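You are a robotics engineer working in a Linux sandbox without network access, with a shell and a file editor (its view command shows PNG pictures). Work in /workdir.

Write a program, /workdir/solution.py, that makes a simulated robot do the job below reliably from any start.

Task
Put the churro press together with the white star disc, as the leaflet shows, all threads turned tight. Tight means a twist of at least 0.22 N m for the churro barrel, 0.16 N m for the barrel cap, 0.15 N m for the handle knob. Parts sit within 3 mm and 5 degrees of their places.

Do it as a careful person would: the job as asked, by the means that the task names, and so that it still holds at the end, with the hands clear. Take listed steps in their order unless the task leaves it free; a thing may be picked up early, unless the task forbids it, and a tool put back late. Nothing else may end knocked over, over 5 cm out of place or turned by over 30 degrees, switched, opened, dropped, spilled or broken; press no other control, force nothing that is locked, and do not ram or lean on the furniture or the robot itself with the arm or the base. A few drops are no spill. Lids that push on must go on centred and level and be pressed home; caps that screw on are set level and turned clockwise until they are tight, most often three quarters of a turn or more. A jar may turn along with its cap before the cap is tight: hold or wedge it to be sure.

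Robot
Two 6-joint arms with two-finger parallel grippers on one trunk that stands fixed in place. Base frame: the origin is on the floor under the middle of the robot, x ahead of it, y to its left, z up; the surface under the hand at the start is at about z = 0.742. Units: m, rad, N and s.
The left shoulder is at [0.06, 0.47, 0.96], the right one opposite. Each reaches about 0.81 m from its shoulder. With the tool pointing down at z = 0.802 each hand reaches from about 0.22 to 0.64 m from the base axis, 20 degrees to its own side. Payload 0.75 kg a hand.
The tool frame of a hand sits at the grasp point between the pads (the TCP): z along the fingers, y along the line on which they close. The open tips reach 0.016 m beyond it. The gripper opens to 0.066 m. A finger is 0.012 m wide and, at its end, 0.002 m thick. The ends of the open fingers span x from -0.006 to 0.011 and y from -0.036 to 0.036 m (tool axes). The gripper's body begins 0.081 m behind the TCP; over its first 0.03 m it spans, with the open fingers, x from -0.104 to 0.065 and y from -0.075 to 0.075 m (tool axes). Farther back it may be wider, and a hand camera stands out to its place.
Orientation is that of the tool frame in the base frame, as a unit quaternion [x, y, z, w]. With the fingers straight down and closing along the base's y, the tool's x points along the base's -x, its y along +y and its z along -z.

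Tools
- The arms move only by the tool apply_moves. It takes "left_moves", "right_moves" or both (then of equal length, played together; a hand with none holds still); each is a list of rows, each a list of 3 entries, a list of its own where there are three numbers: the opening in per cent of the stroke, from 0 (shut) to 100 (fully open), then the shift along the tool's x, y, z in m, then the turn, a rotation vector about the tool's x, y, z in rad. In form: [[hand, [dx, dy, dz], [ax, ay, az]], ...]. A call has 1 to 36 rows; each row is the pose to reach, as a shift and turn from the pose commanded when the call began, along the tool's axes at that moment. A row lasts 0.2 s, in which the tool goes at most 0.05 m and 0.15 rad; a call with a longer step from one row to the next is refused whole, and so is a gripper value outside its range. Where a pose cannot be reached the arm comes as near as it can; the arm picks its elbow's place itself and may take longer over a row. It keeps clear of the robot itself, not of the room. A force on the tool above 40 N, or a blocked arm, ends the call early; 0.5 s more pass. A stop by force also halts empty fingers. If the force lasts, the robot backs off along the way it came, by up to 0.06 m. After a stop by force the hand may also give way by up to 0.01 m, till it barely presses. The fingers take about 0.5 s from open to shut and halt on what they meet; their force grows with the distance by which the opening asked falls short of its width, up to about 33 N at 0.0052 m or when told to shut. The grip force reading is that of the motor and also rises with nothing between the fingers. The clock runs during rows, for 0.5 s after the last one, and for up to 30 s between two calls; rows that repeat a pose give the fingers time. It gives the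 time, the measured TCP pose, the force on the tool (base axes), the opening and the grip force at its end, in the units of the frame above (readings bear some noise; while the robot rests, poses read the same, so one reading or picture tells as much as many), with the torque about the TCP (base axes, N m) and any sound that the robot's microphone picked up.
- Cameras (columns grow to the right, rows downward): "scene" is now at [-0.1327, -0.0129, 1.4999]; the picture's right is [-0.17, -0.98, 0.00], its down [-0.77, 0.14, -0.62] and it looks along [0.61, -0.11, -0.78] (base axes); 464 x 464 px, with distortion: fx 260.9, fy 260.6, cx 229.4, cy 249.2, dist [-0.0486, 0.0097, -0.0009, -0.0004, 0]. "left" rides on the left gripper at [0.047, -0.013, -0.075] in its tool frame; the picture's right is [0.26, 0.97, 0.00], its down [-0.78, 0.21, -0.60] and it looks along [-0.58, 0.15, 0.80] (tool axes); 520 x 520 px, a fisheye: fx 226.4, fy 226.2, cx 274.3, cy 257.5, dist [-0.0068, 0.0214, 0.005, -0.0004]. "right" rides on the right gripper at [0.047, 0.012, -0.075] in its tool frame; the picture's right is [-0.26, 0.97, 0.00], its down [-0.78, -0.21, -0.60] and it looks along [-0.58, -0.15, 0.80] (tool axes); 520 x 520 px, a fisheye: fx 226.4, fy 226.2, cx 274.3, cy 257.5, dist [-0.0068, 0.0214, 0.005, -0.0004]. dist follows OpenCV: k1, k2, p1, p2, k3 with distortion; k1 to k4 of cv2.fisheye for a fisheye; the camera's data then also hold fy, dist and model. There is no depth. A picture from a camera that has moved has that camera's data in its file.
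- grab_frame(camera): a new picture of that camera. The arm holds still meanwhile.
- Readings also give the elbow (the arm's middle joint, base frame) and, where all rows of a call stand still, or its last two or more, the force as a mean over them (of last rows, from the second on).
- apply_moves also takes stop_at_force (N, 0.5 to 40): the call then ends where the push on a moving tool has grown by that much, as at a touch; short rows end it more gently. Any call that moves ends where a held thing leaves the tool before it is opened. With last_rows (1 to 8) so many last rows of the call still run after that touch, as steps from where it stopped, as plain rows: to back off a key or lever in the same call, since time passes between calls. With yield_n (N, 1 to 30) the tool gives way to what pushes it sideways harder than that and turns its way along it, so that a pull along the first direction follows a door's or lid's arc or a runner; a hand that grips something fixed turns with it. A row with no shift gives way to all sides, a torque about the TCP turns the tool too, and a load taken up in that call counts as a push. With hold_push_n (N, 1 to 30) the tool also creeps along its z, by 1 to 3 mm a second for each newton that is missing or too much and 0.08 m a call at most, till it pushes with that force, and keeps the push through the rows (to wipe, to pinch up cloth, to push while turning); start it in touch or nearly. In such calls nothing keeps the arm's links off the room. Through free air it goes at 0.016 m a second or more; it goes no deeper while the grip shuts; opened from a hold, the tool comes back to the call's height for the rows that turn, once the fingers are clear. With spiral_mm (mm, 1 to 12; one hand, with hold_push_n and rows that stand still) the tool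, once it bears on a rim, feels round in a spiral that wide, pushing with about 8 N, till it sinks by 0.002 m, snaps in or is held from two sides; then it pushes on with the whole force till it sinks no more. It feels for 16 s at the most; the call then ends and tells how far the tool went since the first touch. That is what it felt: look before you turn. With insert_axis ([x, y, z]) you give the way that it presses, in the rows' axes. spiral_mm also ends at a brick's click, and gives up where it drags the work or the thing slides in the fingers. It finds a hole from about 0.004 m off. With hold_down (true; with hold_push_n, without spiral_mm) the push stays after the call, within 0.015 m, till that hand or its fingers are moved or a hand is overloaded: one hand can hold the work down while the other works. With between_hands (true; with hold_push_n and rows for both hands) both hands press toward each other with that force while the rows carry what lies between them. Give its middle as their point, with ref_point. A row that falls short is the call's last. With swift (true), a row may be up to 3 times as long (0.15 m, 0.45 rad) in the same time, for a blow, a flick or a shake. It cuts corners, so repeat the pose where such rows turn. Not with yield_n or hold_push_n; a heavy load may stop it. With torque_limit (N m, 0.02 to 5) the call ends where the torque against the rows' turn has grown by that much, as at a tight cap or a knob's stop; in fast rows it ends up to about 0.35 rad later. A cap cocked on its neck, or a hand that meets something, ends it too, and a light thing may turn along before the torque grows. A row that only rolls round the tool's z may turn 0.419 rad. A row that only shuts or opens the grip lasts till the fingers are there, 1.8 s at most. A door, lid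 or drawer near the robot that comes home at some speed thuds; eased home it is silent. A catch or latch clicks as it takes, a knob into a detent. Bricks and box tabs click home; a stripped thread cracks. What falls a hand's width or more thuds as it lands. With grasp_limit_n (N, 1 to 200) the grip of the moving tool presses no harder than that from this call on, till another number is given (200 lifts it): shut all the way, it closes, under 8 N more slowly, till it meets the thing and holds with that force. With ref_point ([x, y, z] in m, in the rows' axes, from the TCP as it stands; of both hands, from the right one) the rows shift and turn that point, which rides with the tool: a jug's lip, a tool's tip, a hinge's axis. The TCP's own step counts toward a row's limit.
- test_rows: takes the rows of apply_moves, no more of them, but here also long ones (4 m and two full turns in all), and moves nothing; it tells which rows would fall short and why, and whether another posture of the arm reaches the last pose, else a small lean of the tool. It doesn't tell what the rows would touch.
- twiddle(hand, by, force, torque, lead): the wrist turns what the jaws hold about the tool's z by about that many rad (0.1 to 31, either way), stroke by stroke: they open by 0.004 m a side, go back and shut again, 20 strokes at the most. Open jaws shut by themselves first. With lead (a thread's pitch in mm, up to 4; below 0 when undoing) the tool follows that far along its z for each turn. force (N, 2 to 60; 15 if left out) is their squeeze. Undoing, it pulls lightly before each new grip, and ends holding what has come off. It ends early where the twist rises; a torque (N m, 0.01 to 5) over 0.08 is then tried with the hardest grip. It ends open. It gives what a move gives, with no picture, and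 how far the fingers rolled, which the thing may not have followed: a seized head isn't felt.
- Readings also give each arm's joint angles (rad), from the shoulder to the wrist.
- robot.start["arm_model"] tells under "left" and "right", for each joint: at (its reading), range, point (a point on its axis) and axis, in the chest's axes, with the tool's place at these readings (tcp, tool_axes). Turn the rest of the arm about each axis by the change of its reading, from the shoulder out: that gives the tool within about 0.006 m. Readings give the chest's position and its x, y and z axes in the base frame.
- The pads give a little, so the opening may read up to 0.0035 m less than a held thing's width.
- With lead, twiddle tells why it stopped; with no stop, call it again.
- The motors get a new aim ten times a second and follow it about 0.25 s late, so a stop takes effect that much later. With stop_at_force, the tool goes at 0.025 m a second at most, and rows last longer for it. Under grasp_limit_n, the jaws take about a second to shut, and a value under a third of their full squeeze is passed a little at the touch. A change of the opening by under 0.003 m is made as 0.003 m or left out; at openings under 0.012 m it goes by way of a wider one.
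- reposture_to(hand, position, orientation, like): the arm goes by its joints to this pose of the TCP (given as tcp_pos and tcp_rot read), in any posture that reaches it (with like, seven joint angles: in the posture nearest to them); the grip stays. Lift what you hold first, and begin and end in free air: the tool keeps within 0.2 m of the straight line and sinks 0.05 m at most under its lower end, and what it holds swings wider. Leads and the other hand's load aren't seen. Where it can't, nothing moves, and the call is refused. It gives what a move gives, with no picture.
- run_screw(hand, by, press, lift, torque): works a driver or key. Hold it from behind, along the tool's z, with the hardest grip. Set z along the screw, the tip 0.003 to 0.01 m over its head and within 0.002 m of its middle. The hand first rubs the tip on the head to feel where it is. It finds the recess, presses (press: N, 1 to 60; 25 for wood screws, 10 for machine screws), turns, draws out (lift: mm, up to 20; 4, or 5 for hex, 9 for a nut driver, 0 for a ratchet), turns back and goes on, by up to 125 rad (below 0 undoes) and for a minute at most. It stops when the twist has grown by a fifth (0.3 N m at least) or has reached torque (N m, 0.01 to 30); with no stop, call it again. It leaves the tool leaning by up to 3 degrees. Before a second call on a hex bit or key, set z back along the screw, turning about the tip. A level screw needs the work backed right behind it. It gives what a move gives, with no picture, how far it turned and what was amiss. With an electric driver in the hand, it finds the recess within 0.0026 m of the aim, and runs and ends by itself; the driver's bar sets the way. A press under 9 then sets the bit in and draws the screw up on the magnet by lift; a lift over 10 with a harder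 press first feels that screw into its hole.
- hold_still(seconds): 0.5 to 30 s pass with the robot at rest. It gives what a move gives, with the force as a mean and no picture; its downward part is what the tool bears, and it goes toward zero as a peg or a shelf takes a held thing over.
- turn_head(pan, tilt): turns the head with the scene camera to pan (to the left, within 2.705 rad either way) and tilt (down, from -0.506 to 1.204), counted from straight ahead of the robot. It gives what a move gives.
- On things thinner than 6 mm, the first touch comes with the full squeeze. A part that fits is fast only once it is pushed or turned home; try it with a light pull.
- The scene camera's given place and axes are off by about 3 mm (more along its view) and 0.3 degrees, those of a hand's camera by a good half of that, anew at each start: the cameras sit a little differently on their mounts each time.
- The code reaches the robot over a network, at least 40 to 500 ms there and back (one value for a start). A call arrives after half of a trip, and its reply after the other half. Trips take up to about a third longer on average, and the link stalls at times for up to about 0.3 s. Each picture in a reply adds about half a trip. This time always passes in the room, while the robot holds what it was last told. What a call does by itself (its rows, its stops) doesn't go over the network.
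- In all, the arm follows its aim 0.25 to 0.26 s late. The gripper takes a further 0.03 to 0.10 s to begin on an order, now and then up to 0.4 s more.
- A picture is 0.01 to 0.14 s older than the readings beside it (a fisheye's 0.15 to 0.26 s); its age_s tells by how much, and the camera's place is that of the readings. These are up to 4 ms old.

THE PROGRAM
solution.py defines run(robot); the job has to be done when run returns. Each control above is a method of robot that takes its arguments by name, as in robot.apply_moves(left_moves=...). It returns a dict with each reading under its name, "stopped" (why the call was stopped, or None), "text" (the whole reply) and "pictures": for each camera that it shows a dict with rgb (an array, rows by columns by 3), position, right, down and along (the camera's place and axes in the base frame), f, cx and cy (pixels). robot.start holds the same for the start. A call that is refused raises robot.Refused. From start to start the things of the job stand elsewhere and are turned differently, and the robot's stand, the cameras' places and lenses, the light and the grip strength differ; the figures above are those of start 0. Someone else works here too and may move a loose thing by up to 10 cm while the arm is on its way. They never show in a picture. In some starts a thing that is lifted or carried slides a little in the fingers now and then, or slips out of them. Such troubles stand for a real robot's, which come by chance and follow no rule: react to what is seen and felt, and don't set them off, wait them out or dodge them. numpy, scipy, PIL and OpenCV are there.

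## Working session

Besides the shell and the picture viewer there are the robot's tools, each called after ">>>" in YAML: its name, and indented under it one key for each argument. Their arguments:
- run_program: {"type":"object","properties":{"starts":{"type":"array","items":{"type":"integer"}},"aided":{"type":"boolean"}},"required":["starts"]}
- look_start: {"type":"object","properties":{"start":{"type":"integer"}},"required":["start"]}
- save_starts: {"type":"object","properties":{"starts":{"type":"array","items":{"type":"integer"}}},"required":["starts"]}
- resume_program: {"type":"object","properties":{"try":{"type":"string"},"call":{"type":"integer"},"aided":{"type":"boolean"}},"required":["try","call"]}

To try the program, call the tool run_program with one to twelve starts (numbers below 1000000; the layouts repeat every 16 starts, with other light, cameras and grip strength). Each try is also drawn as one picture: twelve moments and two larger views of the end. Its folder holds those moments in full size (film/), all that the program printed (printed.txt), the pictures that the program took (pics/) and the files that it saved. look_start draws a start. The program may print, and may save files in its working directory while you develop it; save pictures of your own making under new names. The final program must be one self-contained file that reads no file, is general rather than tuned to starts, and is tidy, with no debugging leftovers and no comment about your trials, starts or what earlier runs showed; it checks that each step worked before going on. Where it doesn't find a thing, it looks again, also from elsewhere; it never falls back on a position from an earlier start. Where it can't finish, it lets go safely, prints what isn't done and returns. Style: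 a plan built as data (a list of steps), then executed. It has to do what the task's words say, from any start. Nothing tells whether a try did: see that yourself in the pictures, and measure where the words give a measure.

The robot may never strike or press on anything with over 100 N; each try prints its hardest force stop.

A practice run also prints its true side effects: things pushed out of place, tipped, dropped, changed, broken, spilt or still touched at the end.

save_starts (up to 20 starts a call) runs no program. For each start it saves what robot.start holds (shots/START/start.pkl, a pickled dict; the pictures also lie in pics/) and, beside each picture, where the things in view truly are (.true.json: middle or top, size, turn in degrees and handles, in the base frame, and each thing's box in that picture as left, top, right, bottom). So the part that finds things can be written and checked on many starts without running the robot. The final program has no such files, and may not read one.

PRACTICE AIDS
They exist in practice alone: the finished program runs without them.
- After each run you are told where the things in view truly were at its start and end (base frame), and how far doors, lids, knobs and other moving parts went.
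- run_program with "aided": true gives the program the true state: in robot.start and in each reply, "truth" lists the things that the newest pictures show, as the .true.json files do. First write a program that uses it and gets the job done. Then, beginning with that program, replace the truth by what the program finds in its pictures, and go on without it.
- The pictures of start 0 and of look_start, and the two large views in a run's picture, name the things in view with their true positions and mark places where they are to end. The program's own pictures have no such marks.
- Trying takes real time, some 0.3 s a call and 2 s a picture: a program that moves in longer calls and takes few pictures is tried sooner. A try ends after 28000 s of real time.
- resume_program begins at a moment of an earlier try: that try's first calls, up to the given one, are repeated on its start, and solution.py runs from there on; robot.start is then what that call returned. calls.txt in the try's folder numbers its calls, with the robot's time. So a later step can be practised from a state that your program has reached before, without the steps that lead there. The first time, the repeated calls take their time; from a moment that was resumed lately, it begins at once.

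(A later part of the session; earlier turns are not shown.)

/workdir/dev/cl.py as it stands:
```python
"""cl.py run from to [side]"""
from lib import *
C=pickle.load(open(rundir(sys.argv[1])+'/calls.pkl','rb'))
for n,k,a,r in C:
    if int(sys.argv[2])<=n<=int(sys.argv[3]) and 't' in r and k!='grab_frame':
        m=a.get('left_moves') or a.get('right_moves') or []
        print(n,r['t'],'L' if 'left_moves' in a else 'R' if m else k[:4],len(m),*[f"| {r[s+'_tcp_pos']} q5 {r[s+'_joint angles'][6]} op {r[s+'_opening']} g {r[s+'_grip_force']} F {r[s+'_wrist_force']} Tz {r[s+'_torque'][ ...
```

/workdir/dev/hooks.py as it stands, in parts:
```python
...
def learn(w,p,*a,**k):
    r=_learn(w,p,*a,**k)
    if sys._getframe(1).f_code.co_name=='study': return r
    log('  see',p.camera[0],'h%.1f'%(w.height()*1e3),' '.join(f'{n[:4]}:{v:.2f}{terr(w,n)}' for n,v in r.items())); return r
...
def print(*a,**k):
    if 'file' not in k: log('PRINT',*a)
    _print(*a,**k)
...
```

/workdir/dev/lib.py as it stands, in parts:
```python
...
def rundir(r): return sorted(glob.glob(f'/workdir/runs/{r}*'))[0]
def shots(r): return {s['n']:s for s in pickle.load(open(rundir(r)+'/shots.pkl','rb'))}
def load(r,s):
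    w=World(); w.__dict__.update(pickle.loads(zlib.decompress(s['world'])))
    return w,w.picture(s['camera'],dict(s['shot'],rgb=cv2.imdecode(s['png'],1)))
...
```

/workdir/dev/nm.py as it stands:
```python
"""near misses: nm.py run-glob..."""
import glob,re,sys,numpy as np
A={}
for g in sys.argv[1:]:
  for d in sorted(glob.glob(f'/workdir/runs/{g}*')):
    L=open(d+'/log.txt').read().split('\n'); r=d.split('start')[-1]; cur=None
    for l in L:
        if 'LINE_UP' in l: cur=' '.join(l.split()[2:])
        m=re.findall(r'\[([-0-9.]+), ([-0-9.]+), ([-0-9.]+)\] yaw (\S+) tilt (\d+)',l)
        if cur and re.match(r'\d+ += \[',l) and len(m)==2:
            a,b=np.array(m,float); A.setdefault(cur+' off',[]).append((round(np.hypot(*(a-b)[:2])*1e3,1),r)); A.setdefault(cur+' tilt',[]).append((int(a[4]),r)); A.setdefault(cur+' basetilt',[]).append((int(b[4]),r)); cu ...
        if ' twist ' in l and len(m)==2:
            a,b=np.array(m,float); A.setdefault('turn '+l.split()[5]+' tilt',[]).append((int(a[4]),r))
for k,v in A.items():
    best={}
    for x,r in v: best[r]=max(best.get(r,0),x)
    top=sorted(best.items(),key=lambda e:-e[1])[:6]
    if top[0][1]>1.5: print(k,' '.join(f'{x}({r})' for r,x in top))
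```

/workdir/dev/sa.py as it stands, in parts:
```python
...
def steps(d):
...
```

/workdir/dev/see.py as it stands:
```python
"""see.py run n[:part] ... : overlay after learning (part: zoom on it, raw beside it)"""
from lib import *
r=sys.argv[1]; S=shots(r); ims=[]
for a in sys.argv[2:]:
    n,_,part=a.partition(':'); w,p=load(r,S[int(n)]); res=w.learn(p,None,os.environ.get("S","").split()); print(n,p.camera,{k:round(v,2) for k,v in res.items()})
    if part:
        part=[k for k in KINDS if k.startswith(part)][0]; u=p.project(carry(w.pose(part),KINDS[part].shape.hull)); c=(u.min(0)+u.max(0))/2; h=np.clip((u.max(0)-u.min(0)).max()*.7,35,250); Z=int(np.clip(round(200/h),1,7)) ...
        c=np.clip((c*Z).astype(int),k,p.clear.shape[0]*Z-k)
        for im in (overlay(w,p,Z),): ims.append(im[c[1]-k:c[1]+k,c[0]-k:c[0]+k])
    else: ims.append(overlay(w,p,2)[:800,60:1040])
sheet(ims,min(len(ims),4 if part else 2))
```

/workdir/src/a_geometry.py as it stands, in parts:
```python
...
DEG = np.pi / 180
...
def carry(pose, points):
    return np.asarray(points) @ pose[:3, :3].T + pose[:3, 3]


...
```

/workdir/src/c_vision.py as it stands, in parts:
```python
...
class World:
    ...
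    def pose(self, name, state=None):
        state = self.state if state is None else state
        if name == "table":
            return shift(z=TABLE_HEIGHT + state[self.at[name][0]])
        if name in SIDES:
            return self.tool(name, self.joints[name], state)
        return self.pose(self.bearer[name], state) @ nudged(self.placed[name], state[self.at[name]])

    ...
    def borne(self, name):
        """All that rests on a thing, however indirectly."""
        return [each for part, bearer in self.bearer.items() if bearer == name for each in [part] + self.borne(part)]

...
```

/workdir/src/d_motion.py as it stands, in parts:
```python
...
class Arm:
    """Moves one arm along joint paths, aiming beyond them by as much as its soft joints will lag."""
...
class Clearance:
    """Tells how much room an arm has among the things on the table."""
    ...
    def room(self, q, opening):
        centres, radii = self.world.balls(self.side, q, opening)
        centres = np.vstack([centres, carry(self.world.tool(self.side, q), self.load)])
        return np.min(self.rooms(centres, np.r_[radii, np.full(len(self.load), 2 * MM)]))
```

>>> run_program:
  starts: [0,1,2,6,7,9]
  aided: true

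```text
start 0: the program ran to its end; ended at 1911 s after 950 calls; force stops 0; side effects: none; picture: runs/046_start0/film.png
truly, at the start (base frame, m): churro press foot middle [0.578, -0.172, 0.76], turned 139.0 degrees; star disc middle [0.415, 0.167, 0.763], turned 88.0 degrees; sealing ring middle [0.33, 0.17, 0.762], turned 88.0 degrees; plunger middle [0.397, -0.033, 0.828], turned 10.0 degrees; cross handle middle [0.485, 0.036, 0.749], turned 152.0 degrees; churro barrel middle [0.71, -0.286, 0.769], turned 114.0 degrees; barrel cap middle [0.404, -0.182, 0.752], turned 12.0 degrees; handle knob middle [0.483, -0.167, 0.752], turned -68.0 degrees; disc board middle [0.415, 0.167, 0.751], turned -92.0 degrees; ribbon disc middle [0.5, 0.163, 0.763], turned 88.0 degrees; clamp bar middle [0.546, 0.285, 0.749], turned -92.0 degrees; hoof yoke middle [0.558, 0.36, 0.778], turned -92.0 degrees
truly, at the end (base frame, m): churro press foot middle [0.324, -0.08, 0.76], turned -154.0 degrees; cross handle middle [0.324, -0.079, 0.927], turned -129.0 degrees; churro barrel middle [0.324, -0.08, 0.83], turned -175.0 degrees; barrel cap middle [0.324, -0.08, 0.891], turned 152.0 degrees; handle knob middle [0.324, -0.08, 0.944], turned -30.0 degrees; wooden post middle [0.397, 0.473, 0.756], turned -92.0 degrees; wooden brace middle [0.4, 0.673, 0.751], turned -92.0 degrees; brown pizza box right front ear middle [0.46, -0.708, 0.744], turned to -0.0 degrees (shut 90.0, open 0.0); glide ring middle [0.413, 0.77, 0.747], turned 88.0 degrees
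truly, parts that move: brown pizza box right front ear turns from 90 (shut) to 0 (open) degrees: -0 at the start, -0 to -0 on the way, -0 at the end; brown pizza box inner wall turns from 90 (shut) to 0 (open) degrees: 0 at the start, 0 to 0 on the way, 0 at the end; brown pizza box wall top turns from 90 (shut) to 0 (open) degrees: -0 at the start, -0 to -0 on the way, -0 at the end; brown pizza box front wall turns from 90 (shut) to 0 (open) degrees: -0 at the start, -0 to -0 on the way, -0 at the end; brown pizza box left front ear turns from 90 (shut) to 0 (open) degrees: -0 at the start, -0 to -0 on the way, -0 at the end
put_on barrel: the barrel lies the other way round
done 13 calls 949

start 1: the program ran to its end; ended at 1760 s after 893 calls; force stops 0; side effects: none; picture: runs/046_start1/film.png
truly, at the start (base frame, m): churro press foot middle [0.586, -0.044, 0.751], turned -85.0 degrees; star disc middle [0.412, 0.283, 0.754], turned 76.0 degrees; sealing ring middle [0.33, 0.303, 0.753], turned 76.0 degrees; plunger middle [0.474, -0.045, 0.819], turned 49.0 degrees; cross handle middle [0.366, -0.054, 0.74], turned -50.0 degrees; churro barrel middle [0.548, 0.058, 0.76], turned -178.0 degrees; barrel cap middle [0.395, 0.126, 0.743], turned -55.0 degrees; handle knob middle [0.532, 0.151, 0.743], turned -9.0 degrees; disc board middle [0.412, 0.283, 0.742], turned -104.0 degrees; ribbon disc middle [0.495, 0.262, 0.754], turned 76.0 degrees; clamp bar middle [0.519, 0.388, 0.74], turned -90.0 degrees; hoof yoke middle [0.529, 0.463, 0.769], turned -90.0 degrees; wooden post middle [0.365, 0.57, 0.747], turned -90.0 degrees
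truly, at the end (base frame, m): churro press foot middle [0.317, -0.076, 0.751], turned 98.0 degrees; plunger middle [0.317, -0.076, 0.847], turned 177.0 degrees; cross handle middle [0.318, -0.076, 0.918], turned 88.0 degrees; churro barrel middle [0.317, -0.076, 0.821], turned 146.0 degrees; barrel cap middle [0.317, -0.076, 0.882], turned -176.0 degrees; handle knob middle [0.318, -0.076, 0.935], turned 25.0 degrees; wooden post middle [0.365, 0.57, 0.747], turned -90.0 degrees; brown pizza box right front ear middle [0.466, -0.608, 0.735], turned to -0.0 degrees (shut 90.0, open 0.0); wooden brace middle [0.361, 0.77, 0.742], turned -90.0 degrees; hoof yoke middle [0.529, 0.463, 0.769], turned -90.0 degrees; disc board middle [0.412, 0.283, 0.742], turned -104.0 degrees
truly, parts that move: brown pizza box right front ear turns from 90 (shut) to 0 (open) degrees: -0 at the start, -0 to -0 on the way, -0 at the end; brown pizza box inner wall turns from 90 (shut) to 0 (open) degrees: 0 at the start, 0 to 0 on the way, 0 at the end; brown pizza box wall top turns from 90 (shut) to 0 (open) degrees: -0 at the start, -0 to -0 on the way, -0 at the end; brown pizza box front wall turns from 90 (shut) to 0 (open) degrees: -0 at the start, -0 to -0 on the way, -0 at the end; brown pizza box left front ear turns from 90 (shut) to 0 (open) degrees: -0 at the start, -0 to -0 on the way, -0 at the end; brown pizza box right side turns from 90 (shut) to 0 (open) degrees: 0 at the start, 0 to 0 on the way, 0 at the end
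site foot: the right arm fell short: stopped in row 8 (right hand): the held thing left the tool; the commanded pose is now the measured one
put_on handle: the right arm fell short: stopped in row 6 (right hand): the held thing left the tool; the commanded pose is now the measured one
done 13 calls 892

start 2: the program ran to its end; ended at 1544 s after 845 calls; force stops 0; side effects: none; picture: runs/046_start2/film.png
truly, at the start (base frame, m): churro press foot middle [0.464, 0.131, 0.757], turned 174.0 degrees; star disc middle [0.393, 0.275, 0.76], turned 92.0 degrees; sealing ring middle [0.308, 0.271, 0.759], turned 92.0 degrees; plunger middle [0.356, 0.097, 0.825], turned -86.0 degrees; cross handle middle [0.555, -0.039, 0.746], turned -176.0 degrees; churro barrel middle [0.335, -0.097, 0.765], turned 70.0 degrees; barrel cap middle [0.597, 0.122, 0.749], turned -77.0 degrees; handle knob middle [0.445, 0.388, 0.748], turned 168.0 degrees; disc board middle [0.393, 0.275, 0.748], turned -88.0 degrees; ribbon disc middle [0.478, 0.279, 0.76], turned 92.0 degrees; clamp bar middle [0.48, 0.455, 0.746], turned -83.0 degrees; hoof yoke middle [0.481, 0.53, 0.775], turned -83.0 degrees
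truly, at the end (base frame, m): churro press foot middle [0.336, -0.053, 0.757], turned -92.0 degrees; cross handle middle [0.337, -0.053, 0.924], turned -130.0 degrees; churro barrel middle [0.336, -0.053, 0.827], turned -129.0 degrees; barrel cap middle [0.336, -0.053, 0.888], turned 8.0 degrees; handle knob middle [0.337, -0.054, 0.941], turned 46.0 degrees; wooden post middle [0.305, 0.617, 0.753], turned -83.0 degrees; hoof yoke middle [0.481, 0.53, 0.775], turned -83.0 degrees; clamp bar middle [0.48, 0.455, 0.746], turned -83.0 degrees; disc board middle [0.393, 0.275, 0.748], turned -88.0 degrees; wooden brace middle [0.276, 0.815, 0.748], turned -83.0 degrees
truly, parts that move: brown pizza box inner wall turns from 90 (shut) to 0 (open) degrees: 0 at the start, 0 to 0 on the way, 0 at the end; brown pizza box right front ear turns from 90 (shut) to 0 (open) degrees: -0 at the start, -0 to -0 on the way, -0 at the end; brown pizza box wall top turns from 90 (shut) to 0 (open) degrees: -0 at the start, -0 to -0 on the way, -0 at the end; brown pizza box front wall turns from 90 (shut) to 0 (open) degrees: -0 at the start, -0 to -0 on the way, -0 at the end
done 13 calls 844

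start 6: the program ran to its end; ended at 2212 s after 973 calls; force stops 0; side effects: none; picture: runs/046_start6/film.png
truly, at the start (base frame, m): churro press foot middle [0.58, 0.179, 0.757], turned -148.0 degrees; star disc middle [0.509, 0.339, 0.76], turned 98.0 degrees; sealing ring middle [0.425, 0.327, 0.759], turned 98.0 degrees; plunger middle [0.307, 0.027, 0.826], turned 86.0 degrees; cross handle middle [0.456, -0.17, 0.747], turned 143.0 degrees; churro barrel middle [0.432, 0.048, 0.766], turned 18.0 degrees; barrel cap middle [0.488, -0.068, 0.749], turned 73.0 degrees; handle knob middle [0.603, -0.02, 0.749], turned 13.0 degrees; disc board middle [0.509, 0.339, 0.748], turned -82.0 degrees; ribbon disc middle [0.593, 0.35, 0.76], turned 98.0 degrees; clamp bar middle [0.509, 0.431, 0.746], turned -85.0 degrees; hoof yoke middle [0.512, 0.507, 0.775], turned -85.0 degrees
truly, at the end (base frame, m): churro press foot middle [0.331, -0.038, 0.757], turned 133.0 degrees; cross handle middle [0.33, -0.037, 0.925], turned -141.0 degrees; churro barrel middle [0.331, -0.038, 0.827], turned 90.0 degrees; barrel cap middle [0.331, -0.038, 0.889], turned -103.0 degrees; handle knob middle [0.33, -0.037, 0.941], turned -178.0 degrees; wooden post middle [0.337, 0.598, 0.753], turned -85.0 degrees; hoof yoke middle [0.512, 0.507, 0.775], turned -85.0 degrees; clamp bar middle [0.509, 0.431, 0.746], turned -85.0 degrees; wooden brace middle [0.314, 0.797, 0.748], turned -85.0 degrees
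truly, parts that move: brown pizza box inner wall turns from 90 (shut) to 0 (open) degrees: 0 at the start, 0 to 0 on the way, 0 at the end; brown pizza box wall top turns from 90 (shut) to 0 (open) degrees: -0 at the start, -0 to -0 on the way, -0 at the end; brown pizza box right front ear turns from 90 (shut) to 0 (open) degrees: -0 at the start, -0 to -0 on the way, -0 at the end; brown pizza box front wall turns from 90 (shut) to 0 (open) degrees: -0 at the start, -0 to -0 on the way, -0 at the end
drop_in ring: the left arm fell short: stopped in row 4 (left hand): the held thing left the tool; the commanded pose is now the measured one
drop_in ring: the left arm fell short: stopped in row 15 (left hand): the held thing left the tool; the commanded pose is now the measured one
done 13 calls 972

start 7: the program ran to its end; ended at 1765 s after 824 calls; force stops 0; side effects: none; picture: runs/046_start7/film.png
truly, at the start (base frame, m): churro press foot middle [0.551, 0.116, 0.766], turned -4.0 degrees; star disc middle [0.452, 0.271, 0.769], turned 102.0 degrees; sealing ring middle [0.368, 0.254, 0.768], turned 102.0 degrees; plunger middle [0.385, -0.16, 0.834], turned 24.0 degrees; cross handle middle [0.362, -0.044, 0.755], turned 148.0 degrees; churro barrel middle [0.505, -0.096, 0.775], turned 36.0 degrees; barrel cap middle [0.444, 0.055, 0.758], turned -98.0 degrees; handle knob middle [0.566, 0.004, 0.757], turned 37.0 degrees; ribbon disc middle [0.535, 0.288, 0.769], turned 102.0 degrees; disc board middle [0.452, 0.271, 0.757], turned -78.0 degrees; clamp bar middle [0.51, 0.387, 0.755], turned -92.0 degrees; hoof yoke middle [0.522, 0.461, 0.784], turned -92.0 degrees; wooden post middle [0.361, 0.573, 0.762], turned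 -92.0 degrees; leaflet middle [0.752, 0.129, 0.881], turned -81.0 degrees
truly, at the end (base frame, m): churro press foot middle [0.329, -0.075, 0.766], turned 93.0 degrees; plunger middle [0.329, -0.075, 0.862], turned 48.0 degrees; cross handle middle [0.329, -0.075, 0.933], turned -131.0 degrees; churro barrel middle [0.329, -0.075, 0.836], turned -176.0 degrees; barrel cap middle [0.329, -0.075, 0.897], turned -27.0 degrees; handle knob middle [0.329, -0.075, 0.95], turned -18.0 degrees; wooden post middle [0.361, 0.573, 0.762], turned -92.0 degrees; brown pizza box right front ear middle [0.429, -0.607, 0.749], turned to -0.0 degrees (shut 90.0, open 0.0); hoof yoke middle [0.522, 0.461, 0.784], turned -92.0 degrees; wooden brace middle [0.362, 0.774, 0.757], turned -92.0 degrees; brown pizza box right side middle [0.425, -0.724, 0.749], turned to 0.0 degrees (shut 90.0, open 0.0); clamp bar middle [0.51, 0.387, 0.755], turned -92.0 degrees; brown pizza box inner wall middle [0.541, -0.558, 0.749], turned to 0.0 degrees (shut 90.0, open 0.0); brown pizza box wall top middle [0.54, -0.585, 0.749], turned to -0.0 degrees (shut 90.0, open 0.0); brown pizza box front wall middle [0.539, -0.612, 0.749], turned to -0.0 degrees (shut 90.0, open 0.0)
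truly, parts that move: brown pizza box right front ear turns from 90 (shut) to 0 (open) degrees: -0 at the start, -0 to -0 on the way, -0 at the end; brown pizza box right side turns from 90 (shut) to 0 (open) degrees: 0 at the start, 0 to 0 on the way, 0 at the end; brown pizza box inner wall turns from 90 (shut) to 0 (open) degrees: 0 at the start, 0 to 0 on the way, 0 at the end; brown pizza box wall top turns from 90 (shut) to 0 (open) degrees: -0 at the start, -0 to -0 on the way, -0 at the end; brown pizza box left front ear turns from 90 (shut) to 0 (open) degrees: -0 at the start, -0 to -0 on the way, -0 at the end; brown pizza box front wall turns from 90 (shut) to 0 (open) degrees: -0 at the start, -0 to -0 on the way, -0 at the end
done 13 calls 823

start 9: the program ran to its end; ended at 1718 s after 955 calls; force stops 0; side effects: none; picture: runs/046_start9/film.png
truly, at the start (base frame, m): churro press foot middle [0.505, -0.173, 0.75], turned 138.0 degrees; star disc middle [0.512, 0.157, 0.753], turned 84.0 degrees; sealing ring middle [0.427, 0.166, 0.752], turned 84.0 degrees; plunger middle [0.631, -0.064, 0.819], turned -82.0 degrees; cross handle middle [0.377, -0.019, 0.74], turned -93.0 degrees; churro barrel middle [0.613, 0.029, 0.759], turned 8.0 degrees; barrel cap middle [0.642, -0.147, 0.742], turned -47.0 degrees; handle knob middle [0.424, 0.07, 0.742], turned -3.0 degrees; disc board middle [0.512, 0.157, 0.741], turned -96.0 degrees; ribbon disc middle [0.596, 0.149, 0.753], turned 84.0 degrees
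truly, at the end (base frame, m): churro press foot middle [0.346, -0.046, 0.75], turned 155.0 degrees; cross handle middle [0.345, -0.046, 0.918], turned -81.0 degrees; churro barrel middle [0.346, -0.046, 0.82], turned 10.0 degrees; barrel cap middle [0.346, -0.046, 0.882], turned 69.0 degrees; handle knob middle [0.345, -0.046, 0.934], turned 123.0 degrees; wooden post middle [0.408, 0.557, 0.746], turned -91.0 degrees; wooden brace middle [0.406, 0.757, 0.741], turned -91.0 degrees; brown pizza box right front ear middle [0.496, -0.622, 0.734], turned to -0.0 degrees (shut 90.0, open 0.0)
truly, parts that move: brown pizza box right front ear turns from 90 (shut) to 0 (open) degrees: -0 at the start, -0 to -0 on the way, -0 at the end; brown pizza box inner wall turns from 90 (shut) to 0 (open) degrees: 0 at the start, 0 to 0 on the way, 0 at the end; brown pizza box wall top turns from 90 (shut) to 0 (open) degrees: -0 at the start, -0 to -0 on the way, -0 at the end
put_on plunger: the plunger does not come into line with the barrel
put_on plunger: the plunger does not come into line with the barrel
done 13 calls 954
```

```bash
cd /workdir; X='boar|ribb|star|ring|hand|knob|cap' W=150 ./lg 046_start9 | awk '/STEP 6/{f=1} /STEP 7/{f=0} f' | grep -v -E "MARK|SURVEY|RECOVER" | head -50; python dev/nm.py 046
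```

```text
392 STEP 6 put_on plunger t None real 1043
393 see s foot:0.79[1 1 -2] barr:0.86[2 -0 -0] 
393 PICK plunger r -0.78 0.137
400 see r plun:0.94[2 -0 -2]
402 see r plun:0.91[3 0 -2]
406 see r plun:0.94[3 0 -2]
406 = 0.0104 plunger [0.631, -0.064, 0.854] yaw -82.0 tilt 0
409 see r plun:0.94[4 -1 0] barr:0.88[1 0 -0]
409 LINE_UP plunger barrel
411 see r plun:0.94[4 -1 0] barr:0.70[2 -1 -0]
418 see r plun:0.93[4 -1 -0] barr:0.74[3 -2 -0]
423 see r plun:0.94[4 -1 0] barr:0.84[4 -3 -1]
428 see r plun:0.94[5 -2 0] barr:0.80[5 -3 -1]
441 see r plun:0.94[4 -1 -0] barr:0.79[5 -4 -1]
446 see r plun:0.95[4 -2 -0] barr:0.69[6 -5 -1]
452 see r plun:0.95[4 -1 -1] barr:0.56[7 -5 -1]
455 PRINT put_on plunger: the plunger does not come into line with the barrel
478 = boar[2 1 -6] ribb[3 2 -2] foot[1 1 -2] cap[2 0 -2] hand[2 1 -3] ring[2 1 -1] star[3 1 -2] plun[3 -2 -2] barr[2 1 -1] knob[1 -0 -2]
478 STEP 6 put_on plunger t 952.6 real 1186
481 see r plun:0.96[5 -1 -1] barr:0.89[2 -0 -1]
481 LINE_UP plunger barrel
483 see r plun:0.94[4 -1 -1] barr:0.70[2 -1 -1]
493 see r plun:0.96[4 -1 -2] barr:0.85[3 -2 -1]
497 see r plun:0.95[4 -1 -2] barr:0.83[3 -2 -1]
501 see r plun:0.95[4 -1 -2] barr:0.89[3 -2 -1]
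505 see r plun:0.95[4 -1 -2] barr:0.83[3 -2 -1]
509 see r plun:0.94[4 -1 -2] barr:0.84[3 -2 -1]
513 see r plun:0.94[4 -1 -2] barr:0.81[3 -2 -1]
516 PRINT put_on plunger: the plunger does not come into line with the barrel
539 = boar[3 1 -6] ribb[3 2 -2] foot[2 1 -2] cap[2 -0 -2] hand[2 1 -3] ring[2 1 -1] star[3 1 -3] plun[3 -2 -2] barr[2 1 -1] knob[2 -0 -3]
539 SET_DOWN plunger [ 0.44 -0.18 0.73]
542 see r plun:0.93[2 -2 -3] 
549 see r plun:0.88[2 -1 -3] 
549 STEP 6 put_on plunger t None real 1324
550 see s foot:0.85[2 1 -2] plun:0.85[2 -1 -3] barr:0.81[2 1 -1] 
550 PICK plunger r -0.26 0.137
553 see r foot:0.77[2 0 -2] plun:0.84[2 -0 -3] barr:0.96[2 1 -2] 
555 see r foot:0.67[2 0 -2] plun:0.84[3 -0 -3] barr:0.87[2 1 -2] 
559 see r foot:0.72[2 0 -2] plun:0.91[3 -0 -2] barr:0.96[2 1 -2] 
559 = 0.0108 plunger [0.443, -0.182, 0.854] yaw 174.0 tilt 0
562 see r foot:0.82[2 -0 -2] plun:0.89[5 -0 -1] barr:0.91[3 -0 -2]
562 LINE_UP plunger barrel
564 see r foot:0.85[2 -1 -2] plun:0.88[5 -0 -1] barr:0.87[3 -1 -2]
568 see r foot:0.89[2 -1 -2] plun:0.89[4 -0 -2] barr:0.82[2 -1 -2]
568 = [ 0.36 0.36 -1.29 -0.04 0.05 -0.03] plunger [0.35, -0.048, 0.97] yaw -167.0 tilt 0 barrel [0.351, -0.047, 0.82] yaw 16.0 tilt 0
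592 see r foot:0.89[2 -0 -2] barr:0.90[2 -0 -2]
594 CHECK_SEATED right plunger
595 see r foot:0.87[2 -0 -2] plun:0.72[2 1 -2] barr:0.87[2 -1 -2]
595 = [-0.09 0.09 -0.27] plunger [0.349, -0.048, 0.847] yaw -166.0 tilt 0 barrel [0.349, -0.047, 0.82] yaw 17.0 tilt 0
ring foot tilt 179(6) 3(7) 1(0) 1(9) 0(1) 0(2)
barrel foot off 136.1(6) 2.2(0) 2.0(2) 1.0(7) 0(1) 0(9)
barrel foot tilt 92(6) 1(0) 1(1) 1(2) 1(7) 0(9)
plunger barrel off 3.2(7) 2.2(0) 2.2(6) 1.4(1) 1.4(9) 1.0(2)
cap plunger off 5.0(2) 2.8(1) 2.0(7) 1.4(0) 1.0(9) 0(6)
handle plunger off 2.2(0) 2.2(9) 1.0(1) 1.0(6) 0(2) 0(7)
```

```bash
cd /workdir/dev; cat > t_.py <<'E'
from lib import *
from sa import steps
r='046_start9'; S=shots(r)
for k in (411,418,428,452,483,493,497,513):
    w,p=load(r,S[k]); w.learn(p,['foot','plunger',*w.borne('foot')],['plunger','foot'])
    print(k,(w.pose('plunger')[:3,3]-carry(w.pose('barrel'),(0,0,.125)))*1e3,w.pose('plunger')[:2,2]/DEG,w.joints['right'],Clearance(w,'right',['foot',*w.borne('foot')]).room(w.joints['right'],.01))
for n,s,q0,a0,ap,ar,q1,m in steps(rundir(r)):
    if 494<=n<=504: print(n,((ap-q0)*1e3).round(0).astype(int),((q1-q0)*1e3).round(0).astype(int),((q1-ap)/Arm.load(q1)*1e3).round(1))
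E
python t_.py; python cl.py 046_start9 494 500 right; python see.py 046_start9 452:barr 513:barr
```

```text
411 [-2.921  0.823 -1.467] [0.489 0.271] [ 1.24   0.568  1.026 -0.744  1.662  1.719] 0.15046384669707347
418 [-2.885  1.046 -0.24 ] [ 0.09  -0.006] [ 1.24   0.561  1.037 -0.749  1.657  1.731] 0.15182816471951932
428 [-2.463  0.98  -0.498] [ 0.282 -0.052] [ 1.234  0.561  1.037 -0.747  1.655  1.73 ] 0.15144442487761045
452 [-2.099  0.581 -0.857] [ 0.234 -0.024] [ 1.229  0.551  1.053 -0.748  1.643  1.728] 0.15114874873732287
483 [-3.549  1.327  1.212] [ 0.363 -0.032] [ 1.239  0.56   1.024 -0.737  1.661  1.719] 0.1529836701989169
493 [-2.231  1.047 -1.094] [ 0.337 -0.011] [ 1.236  0.561  1.031 -0.738  1.654  1.723] 0.1506605171753307
497 [-2.4    1.061 -1.053] [0.367 0.001] [ 1.236  0.561  1.031 -0.738  1.654  1.723] 0.15066342114475106
513 [-2.452  1.061 -0.948] [ 0.432 -0.017] [ 1.236  0.561  1.031 -0.738  1.654  1.723] 0.1506590593627266
494 [  0 -20  -8 -11  -2  -5] [0 0 0 0 0 0] [ 0.5  2.2  1.8 11.1  1.7  4.9]
495 [  0 -20  -8 -11  -2  -5] [0 0 0 0 0 0] [ 0.5  2.2  1.8 11.1  1.7  4.9]
496 [  0 -20  -8 -11  -2  -5] [0 0 0 0 0 0] [ 0.5  2.2  1.8 11.1  1.7  4.9]
498 [  0 -20  -8 -12  -2  -5] [0 0 0 0 0 0] [ 0.5  2.2  1.8 11.6  1.7  4.5]
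499 [  0 -20  -8 -12  -2  -5] [0 0 0 0 0 0] [ 0.5  2.2  1.8 11.6  1.7  4.5]
500 [  0 -20  -8 -12  -2  -5] [0 0 0 0 0 0] [ 0.5  2.2  1.8 11.6  1.7  4.5]
502 [  0 -20  -8 -12  -2  -4] [0 0 0 0 0 0] [ 0.5  2.2  1.8 11.5  1.7  4.3]
503 [  0 -20  -8 -12  -2  -4] [0 0 0 0 0 0] [ 0.5  2.2  1.8 11.5  1.7  4.3]
504 [  0 -20  -8 -12  -2  -4] [0 0 0 0 0 0] [ 0.5  2.2  1.8 11.5  1.7  4.3]
494 982.2 R 4 | [0.3477 -0.0512 1.0291] q5 1.723 op 0.0104 g 32.1 F [0.2 -0.2 -1.8] Tz 0.02
495 983.6 R 4 | [0.3477 -0.0512 1.0291] q5 1.723 op 0.0104 g 33.4 F [-0.4 -0.3 -1.3] Tz 0.01
496 985.0 R 4 | [0.3477 -0.0512 1.0291] q5 1.723 op 0.0104 g 32.5 F [-0.1 -0.6 -1.3] Tz 0.0
498 986.5 R 4 | [0.3477 -0.0512 1.0291] q5 1.723 op 0.0104 g 32.9 F [0.3 -1.3 -0.7] Tz -0.03
499 987.9 R 4 | [0.3477 -0.0512 1.0291] q5 1.723 op 0.0104 g 33.2 F [-0.1 -1.1 -2.3] Tz -0.01
500 989.3 R 4 | [0.3477 -0.0512 1.0291] q5 1.723 op 0.0104 g 32.8 F [-0.6 -0.7 -1.6] Tz 0.0
452 right {'board': 0.94, 'ribbon disc': 0.7, 'cap': 0.77, 'handle': 0.88, 'plunger': 0.96, 'barrel': 0.51, 'knob': 0.99}
513 right {'board': 0.97, 'ribbon disc': 0.66, 'cap': 0.85, 'handle': 0.89, 'plunger': 0.92, 'barrel': 0.81, 'knob': 0.99}
```

View /workdir/dev/v.png

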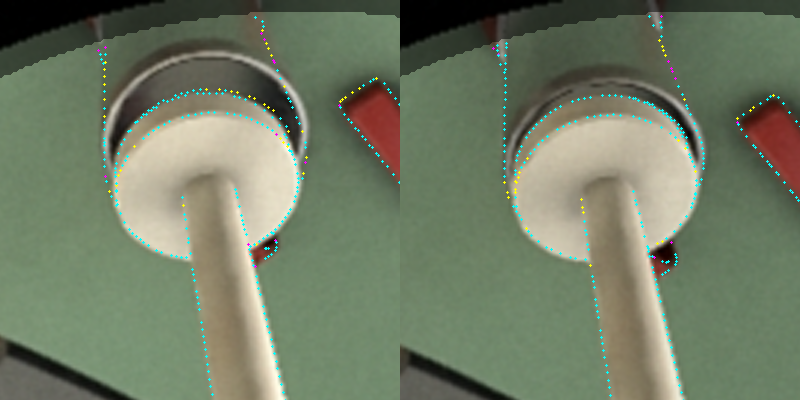

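```bash
cd /workdir && ls && wc -l src/* && cat src/d_motion.py
```

```text
build.py
dev
exp
lg
pics
pr
runs
shots
solution.py
src
start0
   158 src/a_geometry.py
   148 src/b_shapes.py
   493 src/c_vision.py
   232 src/cs_search.py
   256 src/d_motion.py
   171 src/e_grasps.py
   205 src/f_handling.py
   570 src/g_assembly.py
    48 src/h_plan.py
  2281 total
# ---------------------------------------------------------------- moving

STRAIGHTEST = 0.42  # the elbow's reading at which the arm is taken to be stretched
LEAST_STEP = MM * np.array([2, 4, 4, 3, 3, 3])  # a joint that breaks loose jumps about this far
STIFFNESS = np.array([130, 300, 230, 55, 55, 9.5])  # of the joints, in N m per rad
DECK_EDGES = np.array([(0.163, 0.875), (0.135, 0.945)])  # x and z to which the robot keeps its arms off its own body
SWEEP = np.array([3, 3, 2, 1, 1, 0.3])  # how much each joint counts towards the length of a way
OTHER = dict(zip(SIDES, SIDES[::-1]))


class Halt(Setback):
    """A move ended early."""


class Arm:
    """Moves one arm along joint paths, aiming beyond them by as much as its soft joints will lag."""

    def __init__(self, robot, world, side):
        self.robot, self.world, self.side = robot, world, side
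        self.lags = MM * np.array([[2.5, 4.1, 2.6, 2.5, 4, 2], [-2.5, 0.7, 0.4, -2.5, -2, -2]])  # falling, rising
        self.gape = STROKE
        self.reply = robot.start
        self.rest()

    @property
    def q(self):
        return self.world.joints[self.side]

    @property
    def tool(self):
        return self.world.pose(self.side)

    @property
    def opening(self):
        return self.world.opening[self.side]

    def call(self, control, **arguments):
        self.reply = getattr(self.robot, control)(**arguments)
        self.world.read(self.reply)
        return self.reply["stopped"]

    @staticmethod
    def load(q):
        return 1 + abs(burden(q)) * (0, 1, 1, 0, 0, 0)

    def lag(self, q, rising):
        return np.where(rising, self.lags[1], self.lags[0]) * self.load(q)

    def rest_lag(self, q):
        """The lag at which friction bears nothing, so that the arm does not creep."""
        return self.lags.mean(0) * self.load(q)

    def swing_to(self, aim):
        """Commands a posture joint by joint. Tells whether the robot agreed."""
        pose = links(self.side, aim)[2]
        try:
            self.call("reposture_to", hand=self.side, position=pose[:3, 3].tolist(), like=np.insert(aim, 2, 0).tolist(),
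                      orientation=Rotation.from_matrix(pose[:3, :3]).as_quat().tolist())
        except self.robot.Refused:
            return False
        self.aim = aim.copy()
        return True

    def rest(self):
        """Commands the posture that the arm is in, whatever was commanded before."""
        if not self.swing_to(self.q - self.rest_lag(self.q)):
            self.aim = self.q.copy()  # after a stop, the measured pose is the commanded one

    def ease(self):
        """Stops pressing."""
        self.play([self.q - self.rest_lag(self.q)])

    def rows(self, aims):
        back = inverse(links(self.side, self.aim)[2])
        steps = [gap(np.eye(4), back @ links(self.side, aim)[2]) for aim in aims]
        return [[100 * self.gape / STROKE, step[:3].tolist(), step[3:].tolist()] for step in steps]

    def between(self, start, end, stride, swing):
        """Postures from one to another, so close that the tool goes and turns no more than that in each."""
        rolls = np.array_equal(start[:5], end[:5])
        count = 1
        while True:
            path = np.linspace(start, end, count + 1)
            poses = [links(self.side, q)[2] for q in path]
            excess = max(max(norm(step[:3]) / stride, norm(step[3:]) / (0.35 if rolls else swing))
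                         for step in map(gap, poses, poses[1:]))
            if excess < 1:
                return list(path[1:])
            count = int(count * excess) + 1

    def play(self, aims, **options):
        """Commands these postures in turn. Rows cannot steer a wrist that is straight, so that is done by joints."""
        aims = [np.clip(aim, JOINT_LOW + 0.005, JOINT_HIGH - 0.005) for aim in aims]
        aims = [q for start, end in zip([self.aim] + aims, aims) for q in self.between(start, end, 48 * MM, 0.145)]
        for straight, run in itertools.groupby(aims, lambda aim: abs(aim[4]) < 0.12):
            run = list(run)
            if straight and not options and self.swing_to(run[-1]):
                continue
            for batch in (run[first:first + 36] for first in range(0, len(run), 36)):
                stopped = self.call("apply_moves", **{self.side + "_moves": self.rows(batch)}, **options)
                self.aim = batch[-1]
                if stopped or abs(self.q - self.aim).max() > 0.3:
                    self.rest()
                    raise Halt(f"the {self.side} arm fell short: {stopped or 'it took another posture'}")

    def follow(self, path, free=True):
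        """Moves through these joint readings. In free air, it learns from how far it falls short."""
        aims, last, lag, run = [], self.q, self.q - self.aim, np.zeros(6)
        for q in path:
            step = q - last
            run = np.where(step * run < 0, step, run + step)
            lag = np.where(abs(run) > 1e-3, self.lag(q, run > 0), lag)
            aims.append(q - lag)
            last = q
        self.play(aims + aims[-1:] * 2 + ([last - self.rest_lag(last)] if free else []))
        seen = (self.q - aims[-1]) / self.load(self.q)
        for j, trust in ((1, 0.3), (2, 0.1)):
            if free and abs(run[j]) > 0.02:
                self.lags[int(run[j] > 0), j] += trust * np.clip(seen[j] - self.lags[int(run[j] > 0), j], -MM, MM)

    def pressing(self, q, force):
        """The aim at which the tool, stopped at that posture, presses straight down with that force."""
        give = -force * slope(lambda x: links(self.side, x)[2], q, range(6))[2] / STIFFNESS
        return q + give - np.where(abs(give) > 0.002, self.lag(q, give > 0), self.rest_lag(q))

    def twist(self):
        """The torque against a clockwise turn."""
        return self.reply[self.side + "_torque"][2]

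    def grip(self, gape, force=200):
        self.gape = float(np.clip(gape, 0, STROKE))
        self.play([self.aim] * 4, grasp_limit_n=force)

    def nearest(self, tool, like):
        """The posture for a tool pose, drawn in towards the shoulder if it is out of reach."""
        for _ in range(150):
            found = self.world.postures(self.side, tool)
            if found and found[0][2] > STRAIGHTEST:
                q = min(found, key=lambda q: norm(wrap(q - like)))
                return np.clip(like + wrap(q - like), JOINT_LOW, JOINT_HIGH)
            tool = shift(*2 * MM * unit((sided(self.side, SHOULDER) - tool)[:2, 3] + HAND * tool[:2, 2])) @ tool
        return like

    def line(self, q, tool, stride):
        """The postures on the straight way from one posture to a tool pose."""
        start = self.world.tool(self.side, q)
        twist, path = gap(start, tool), [q]
        count = int(max(norm(twist[:3]), 0.1 * norm(twist[3:])) / stride) + 1
        for k in range(count):
            path.append(self.nearest(nudged(start, twist * (k + 1) / count), path[-1]))
        return path[1:]

    def glide(self, tool, stride=6 * MM, free=True):
        self.follow(self.line(self.q, tool, stride), free)

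    def roll_to(self, angle):
        self.play([np.r_[self.aim[:5], angle]] * 2)

    def waypoints(self, q, count):
        """Postures around one: above it, drawn back from it, beside it, and so many at random."""
        tool, random = self.world.tool(self.side, q), np.random.default_rng(0)
        inward = unit((sided(self.side, SHOULDER) - tool)[:2, 3])
        aside = 0.06 * inward[::-1] * (1, -1)
        twists = [np.r_[way, up, 0, 0, 0] for way in (0 * inward, 0.1 * inward, aside, -aside)
                  for up in (0.04, 0.1, 0.17, 0.25)]
        twists += [size * (random.normal(size=6) * (0.1, 0.1, 0.07, 0.2, 0.2, 0.5) + (0, 0, 0.12, 0, 0, 0))
                   for size in np.linspace(0.2, 1.5, count)]
        return [self.nearest(nudged(tool, twist), q) for twist in twists]

    def travel(self, goal):
        """Goes to a posture by a short way that keeps clear of everything."""
        path = self.way_to(goal, 30) or self.way_to(goal, 150)
        if not path:
            raise Setback(f"the {self.side} arm finds no clear way")
        self.follow(path)
        self.swing_to(self.aim)  # rows are relative, so whatever the robot made of them would add up

    def way_to(self, goal, count):
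        """The postures on the best way through some waypoints, or None."""
        clearance = Clearance(self.world, self.side)
        ends = [(self.world.tool(self.side, q), clearance.room(q, self.opening)) for q in (self.q, goal)]

        def lack(q):
            tool = self.world.tool(self.side, q)
            wanted = min([25 * MM] + [room - MM + 0.25 * norm((tool - end)[:3, 3]) for end, room in ends])
            return max(wanted - clearance.room(q, self.opening), 0)

        def leg(a, b):
            return self.between(nodes[a], nodes[b], 25 * MM, 0.12)

        nodes = np.array([self.q, goal] + [q for end in (self.q, goal) for q in self.waypoints(end, count)
                                           if lack(q) < 5 * MM])
        costs = cdist(nodes * SWEEP, nodes * SWEEP) + 0.1
        checked = set()
        while True:
            lengths, onward = dijkstra(costs, indices=1, return_predecessors=True)
            if lengths[0] == np.inf:
                return None
            legs = [(0, onward[0])]
            while legs[-1][1] != 1:
                legs.append((legs[-1][1], onward[legs[-1][1]]))
            if checked.issuperset(legs):
                return [q for a, b in legs for q in leg(a, b)]
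            for a, b in set(legs) - checked:
                worst = max(map(lack, leg(a, b)))
                costs[a, b] = costs[b, a] = costs[a, b] + (0.3 * worst / MM if worst < 12 * MM else np.inf)
                checked |= {(a, b), (b, a)}

    def settle(self, tool, point=(0, 0, 0), within=0.7 * MM, height=3 * MM, askew=1.1 * DEG):
        """Brings a point of the tool frame to its place. Joints that stick are moved only if they must."""
        scale = np.array([within, within, height, askew, askew, askew])

        def place(q):
            return self.world.tool(self.side, q) @ shift(*point)

        stuck = 0
        for _ in range(12):
            before, error = self.q, gap(place(self.q), tool @ shift(*point)) / scale
            if max(norm(error[:2]), abs(error[2]), norm(error[3:])) < 1 or stuck == 3:
                return
            effect = slope(place, self.q, range(6)) / scale[:, None]
            choices = []
            for used in itertools.product((0, 1), repeat=6):
                step = np.linalg.lstsq(effect * used, error, rcond=1e-3)[0] * used
                scatter = np.where(abs(step) < LEAST_STEP, 1, 0.35) * LEAST_STEP * used
                choices.append((norm(effect @ step - error) ** 2 + ((effect * scatter) ** 2).sum() * 0.15, step))
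            step = min(choices[1:], key=lambda choice: choice[0])[1]
            self.follow(self.between(self.q, self.q + step, 3 * MM, 0.03))
            stuck = stuck + 1 if abs(self.q - before).max() < 0.0015 else 0


class Clearance:
    """Tells how much room an arm has among the things on the table."""

    def __init__(self, world, side, without=(), alone=False):
        self.world, self.side = world, side
        held = world.borne(side)
        standing = [name for name in world.present() if name not in (*held, *without, "board")]
        self.things = cKDTree(np.vstack([world.clutter, (9, 9, 9)]
                                        + [carry(world.pose(name), KINDS[name].shape.skin) for name in standing]))
        self.load = np.vstack([np.zeros((0, 3))]
                              + [carry(world.relative(name, side), KINDS[name].shape.hull) for name in held])
        self.other = None if alone else world.balls(OTHER[side], world.joints[OTHER[side]], world.opening[OTHER[side]])

    def rooms(self, centres, radii):
        """For each ball, its distance from the things and the robot, and its height above the ground."""
        rooms = np.minimum(self.things.query(centres, distance_upper_bound=0.1)[0],
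                           norm(np.maximum(centres[:, None, ::2] - DECK_EDGES, 0)).min(1))
        if self.other:
            rooms = np.minimum(rooms, (cdist(centres, self.other[0]) - self.other[1]).min(1))
        return rooms - radii, centres[:, 2] - radii - self.world.ground(centres, radii)

    def room(self, q, opening):
        centres, radii = self.world.balls(self.side, q, opening)
        centres = np.vstack([centres, carry(self.world.tool(self.side, q), self.load)])
        return np.min(self.rooms(centres, np.r_[radii, np.full(len(self.load), 2 * MM)]))
```

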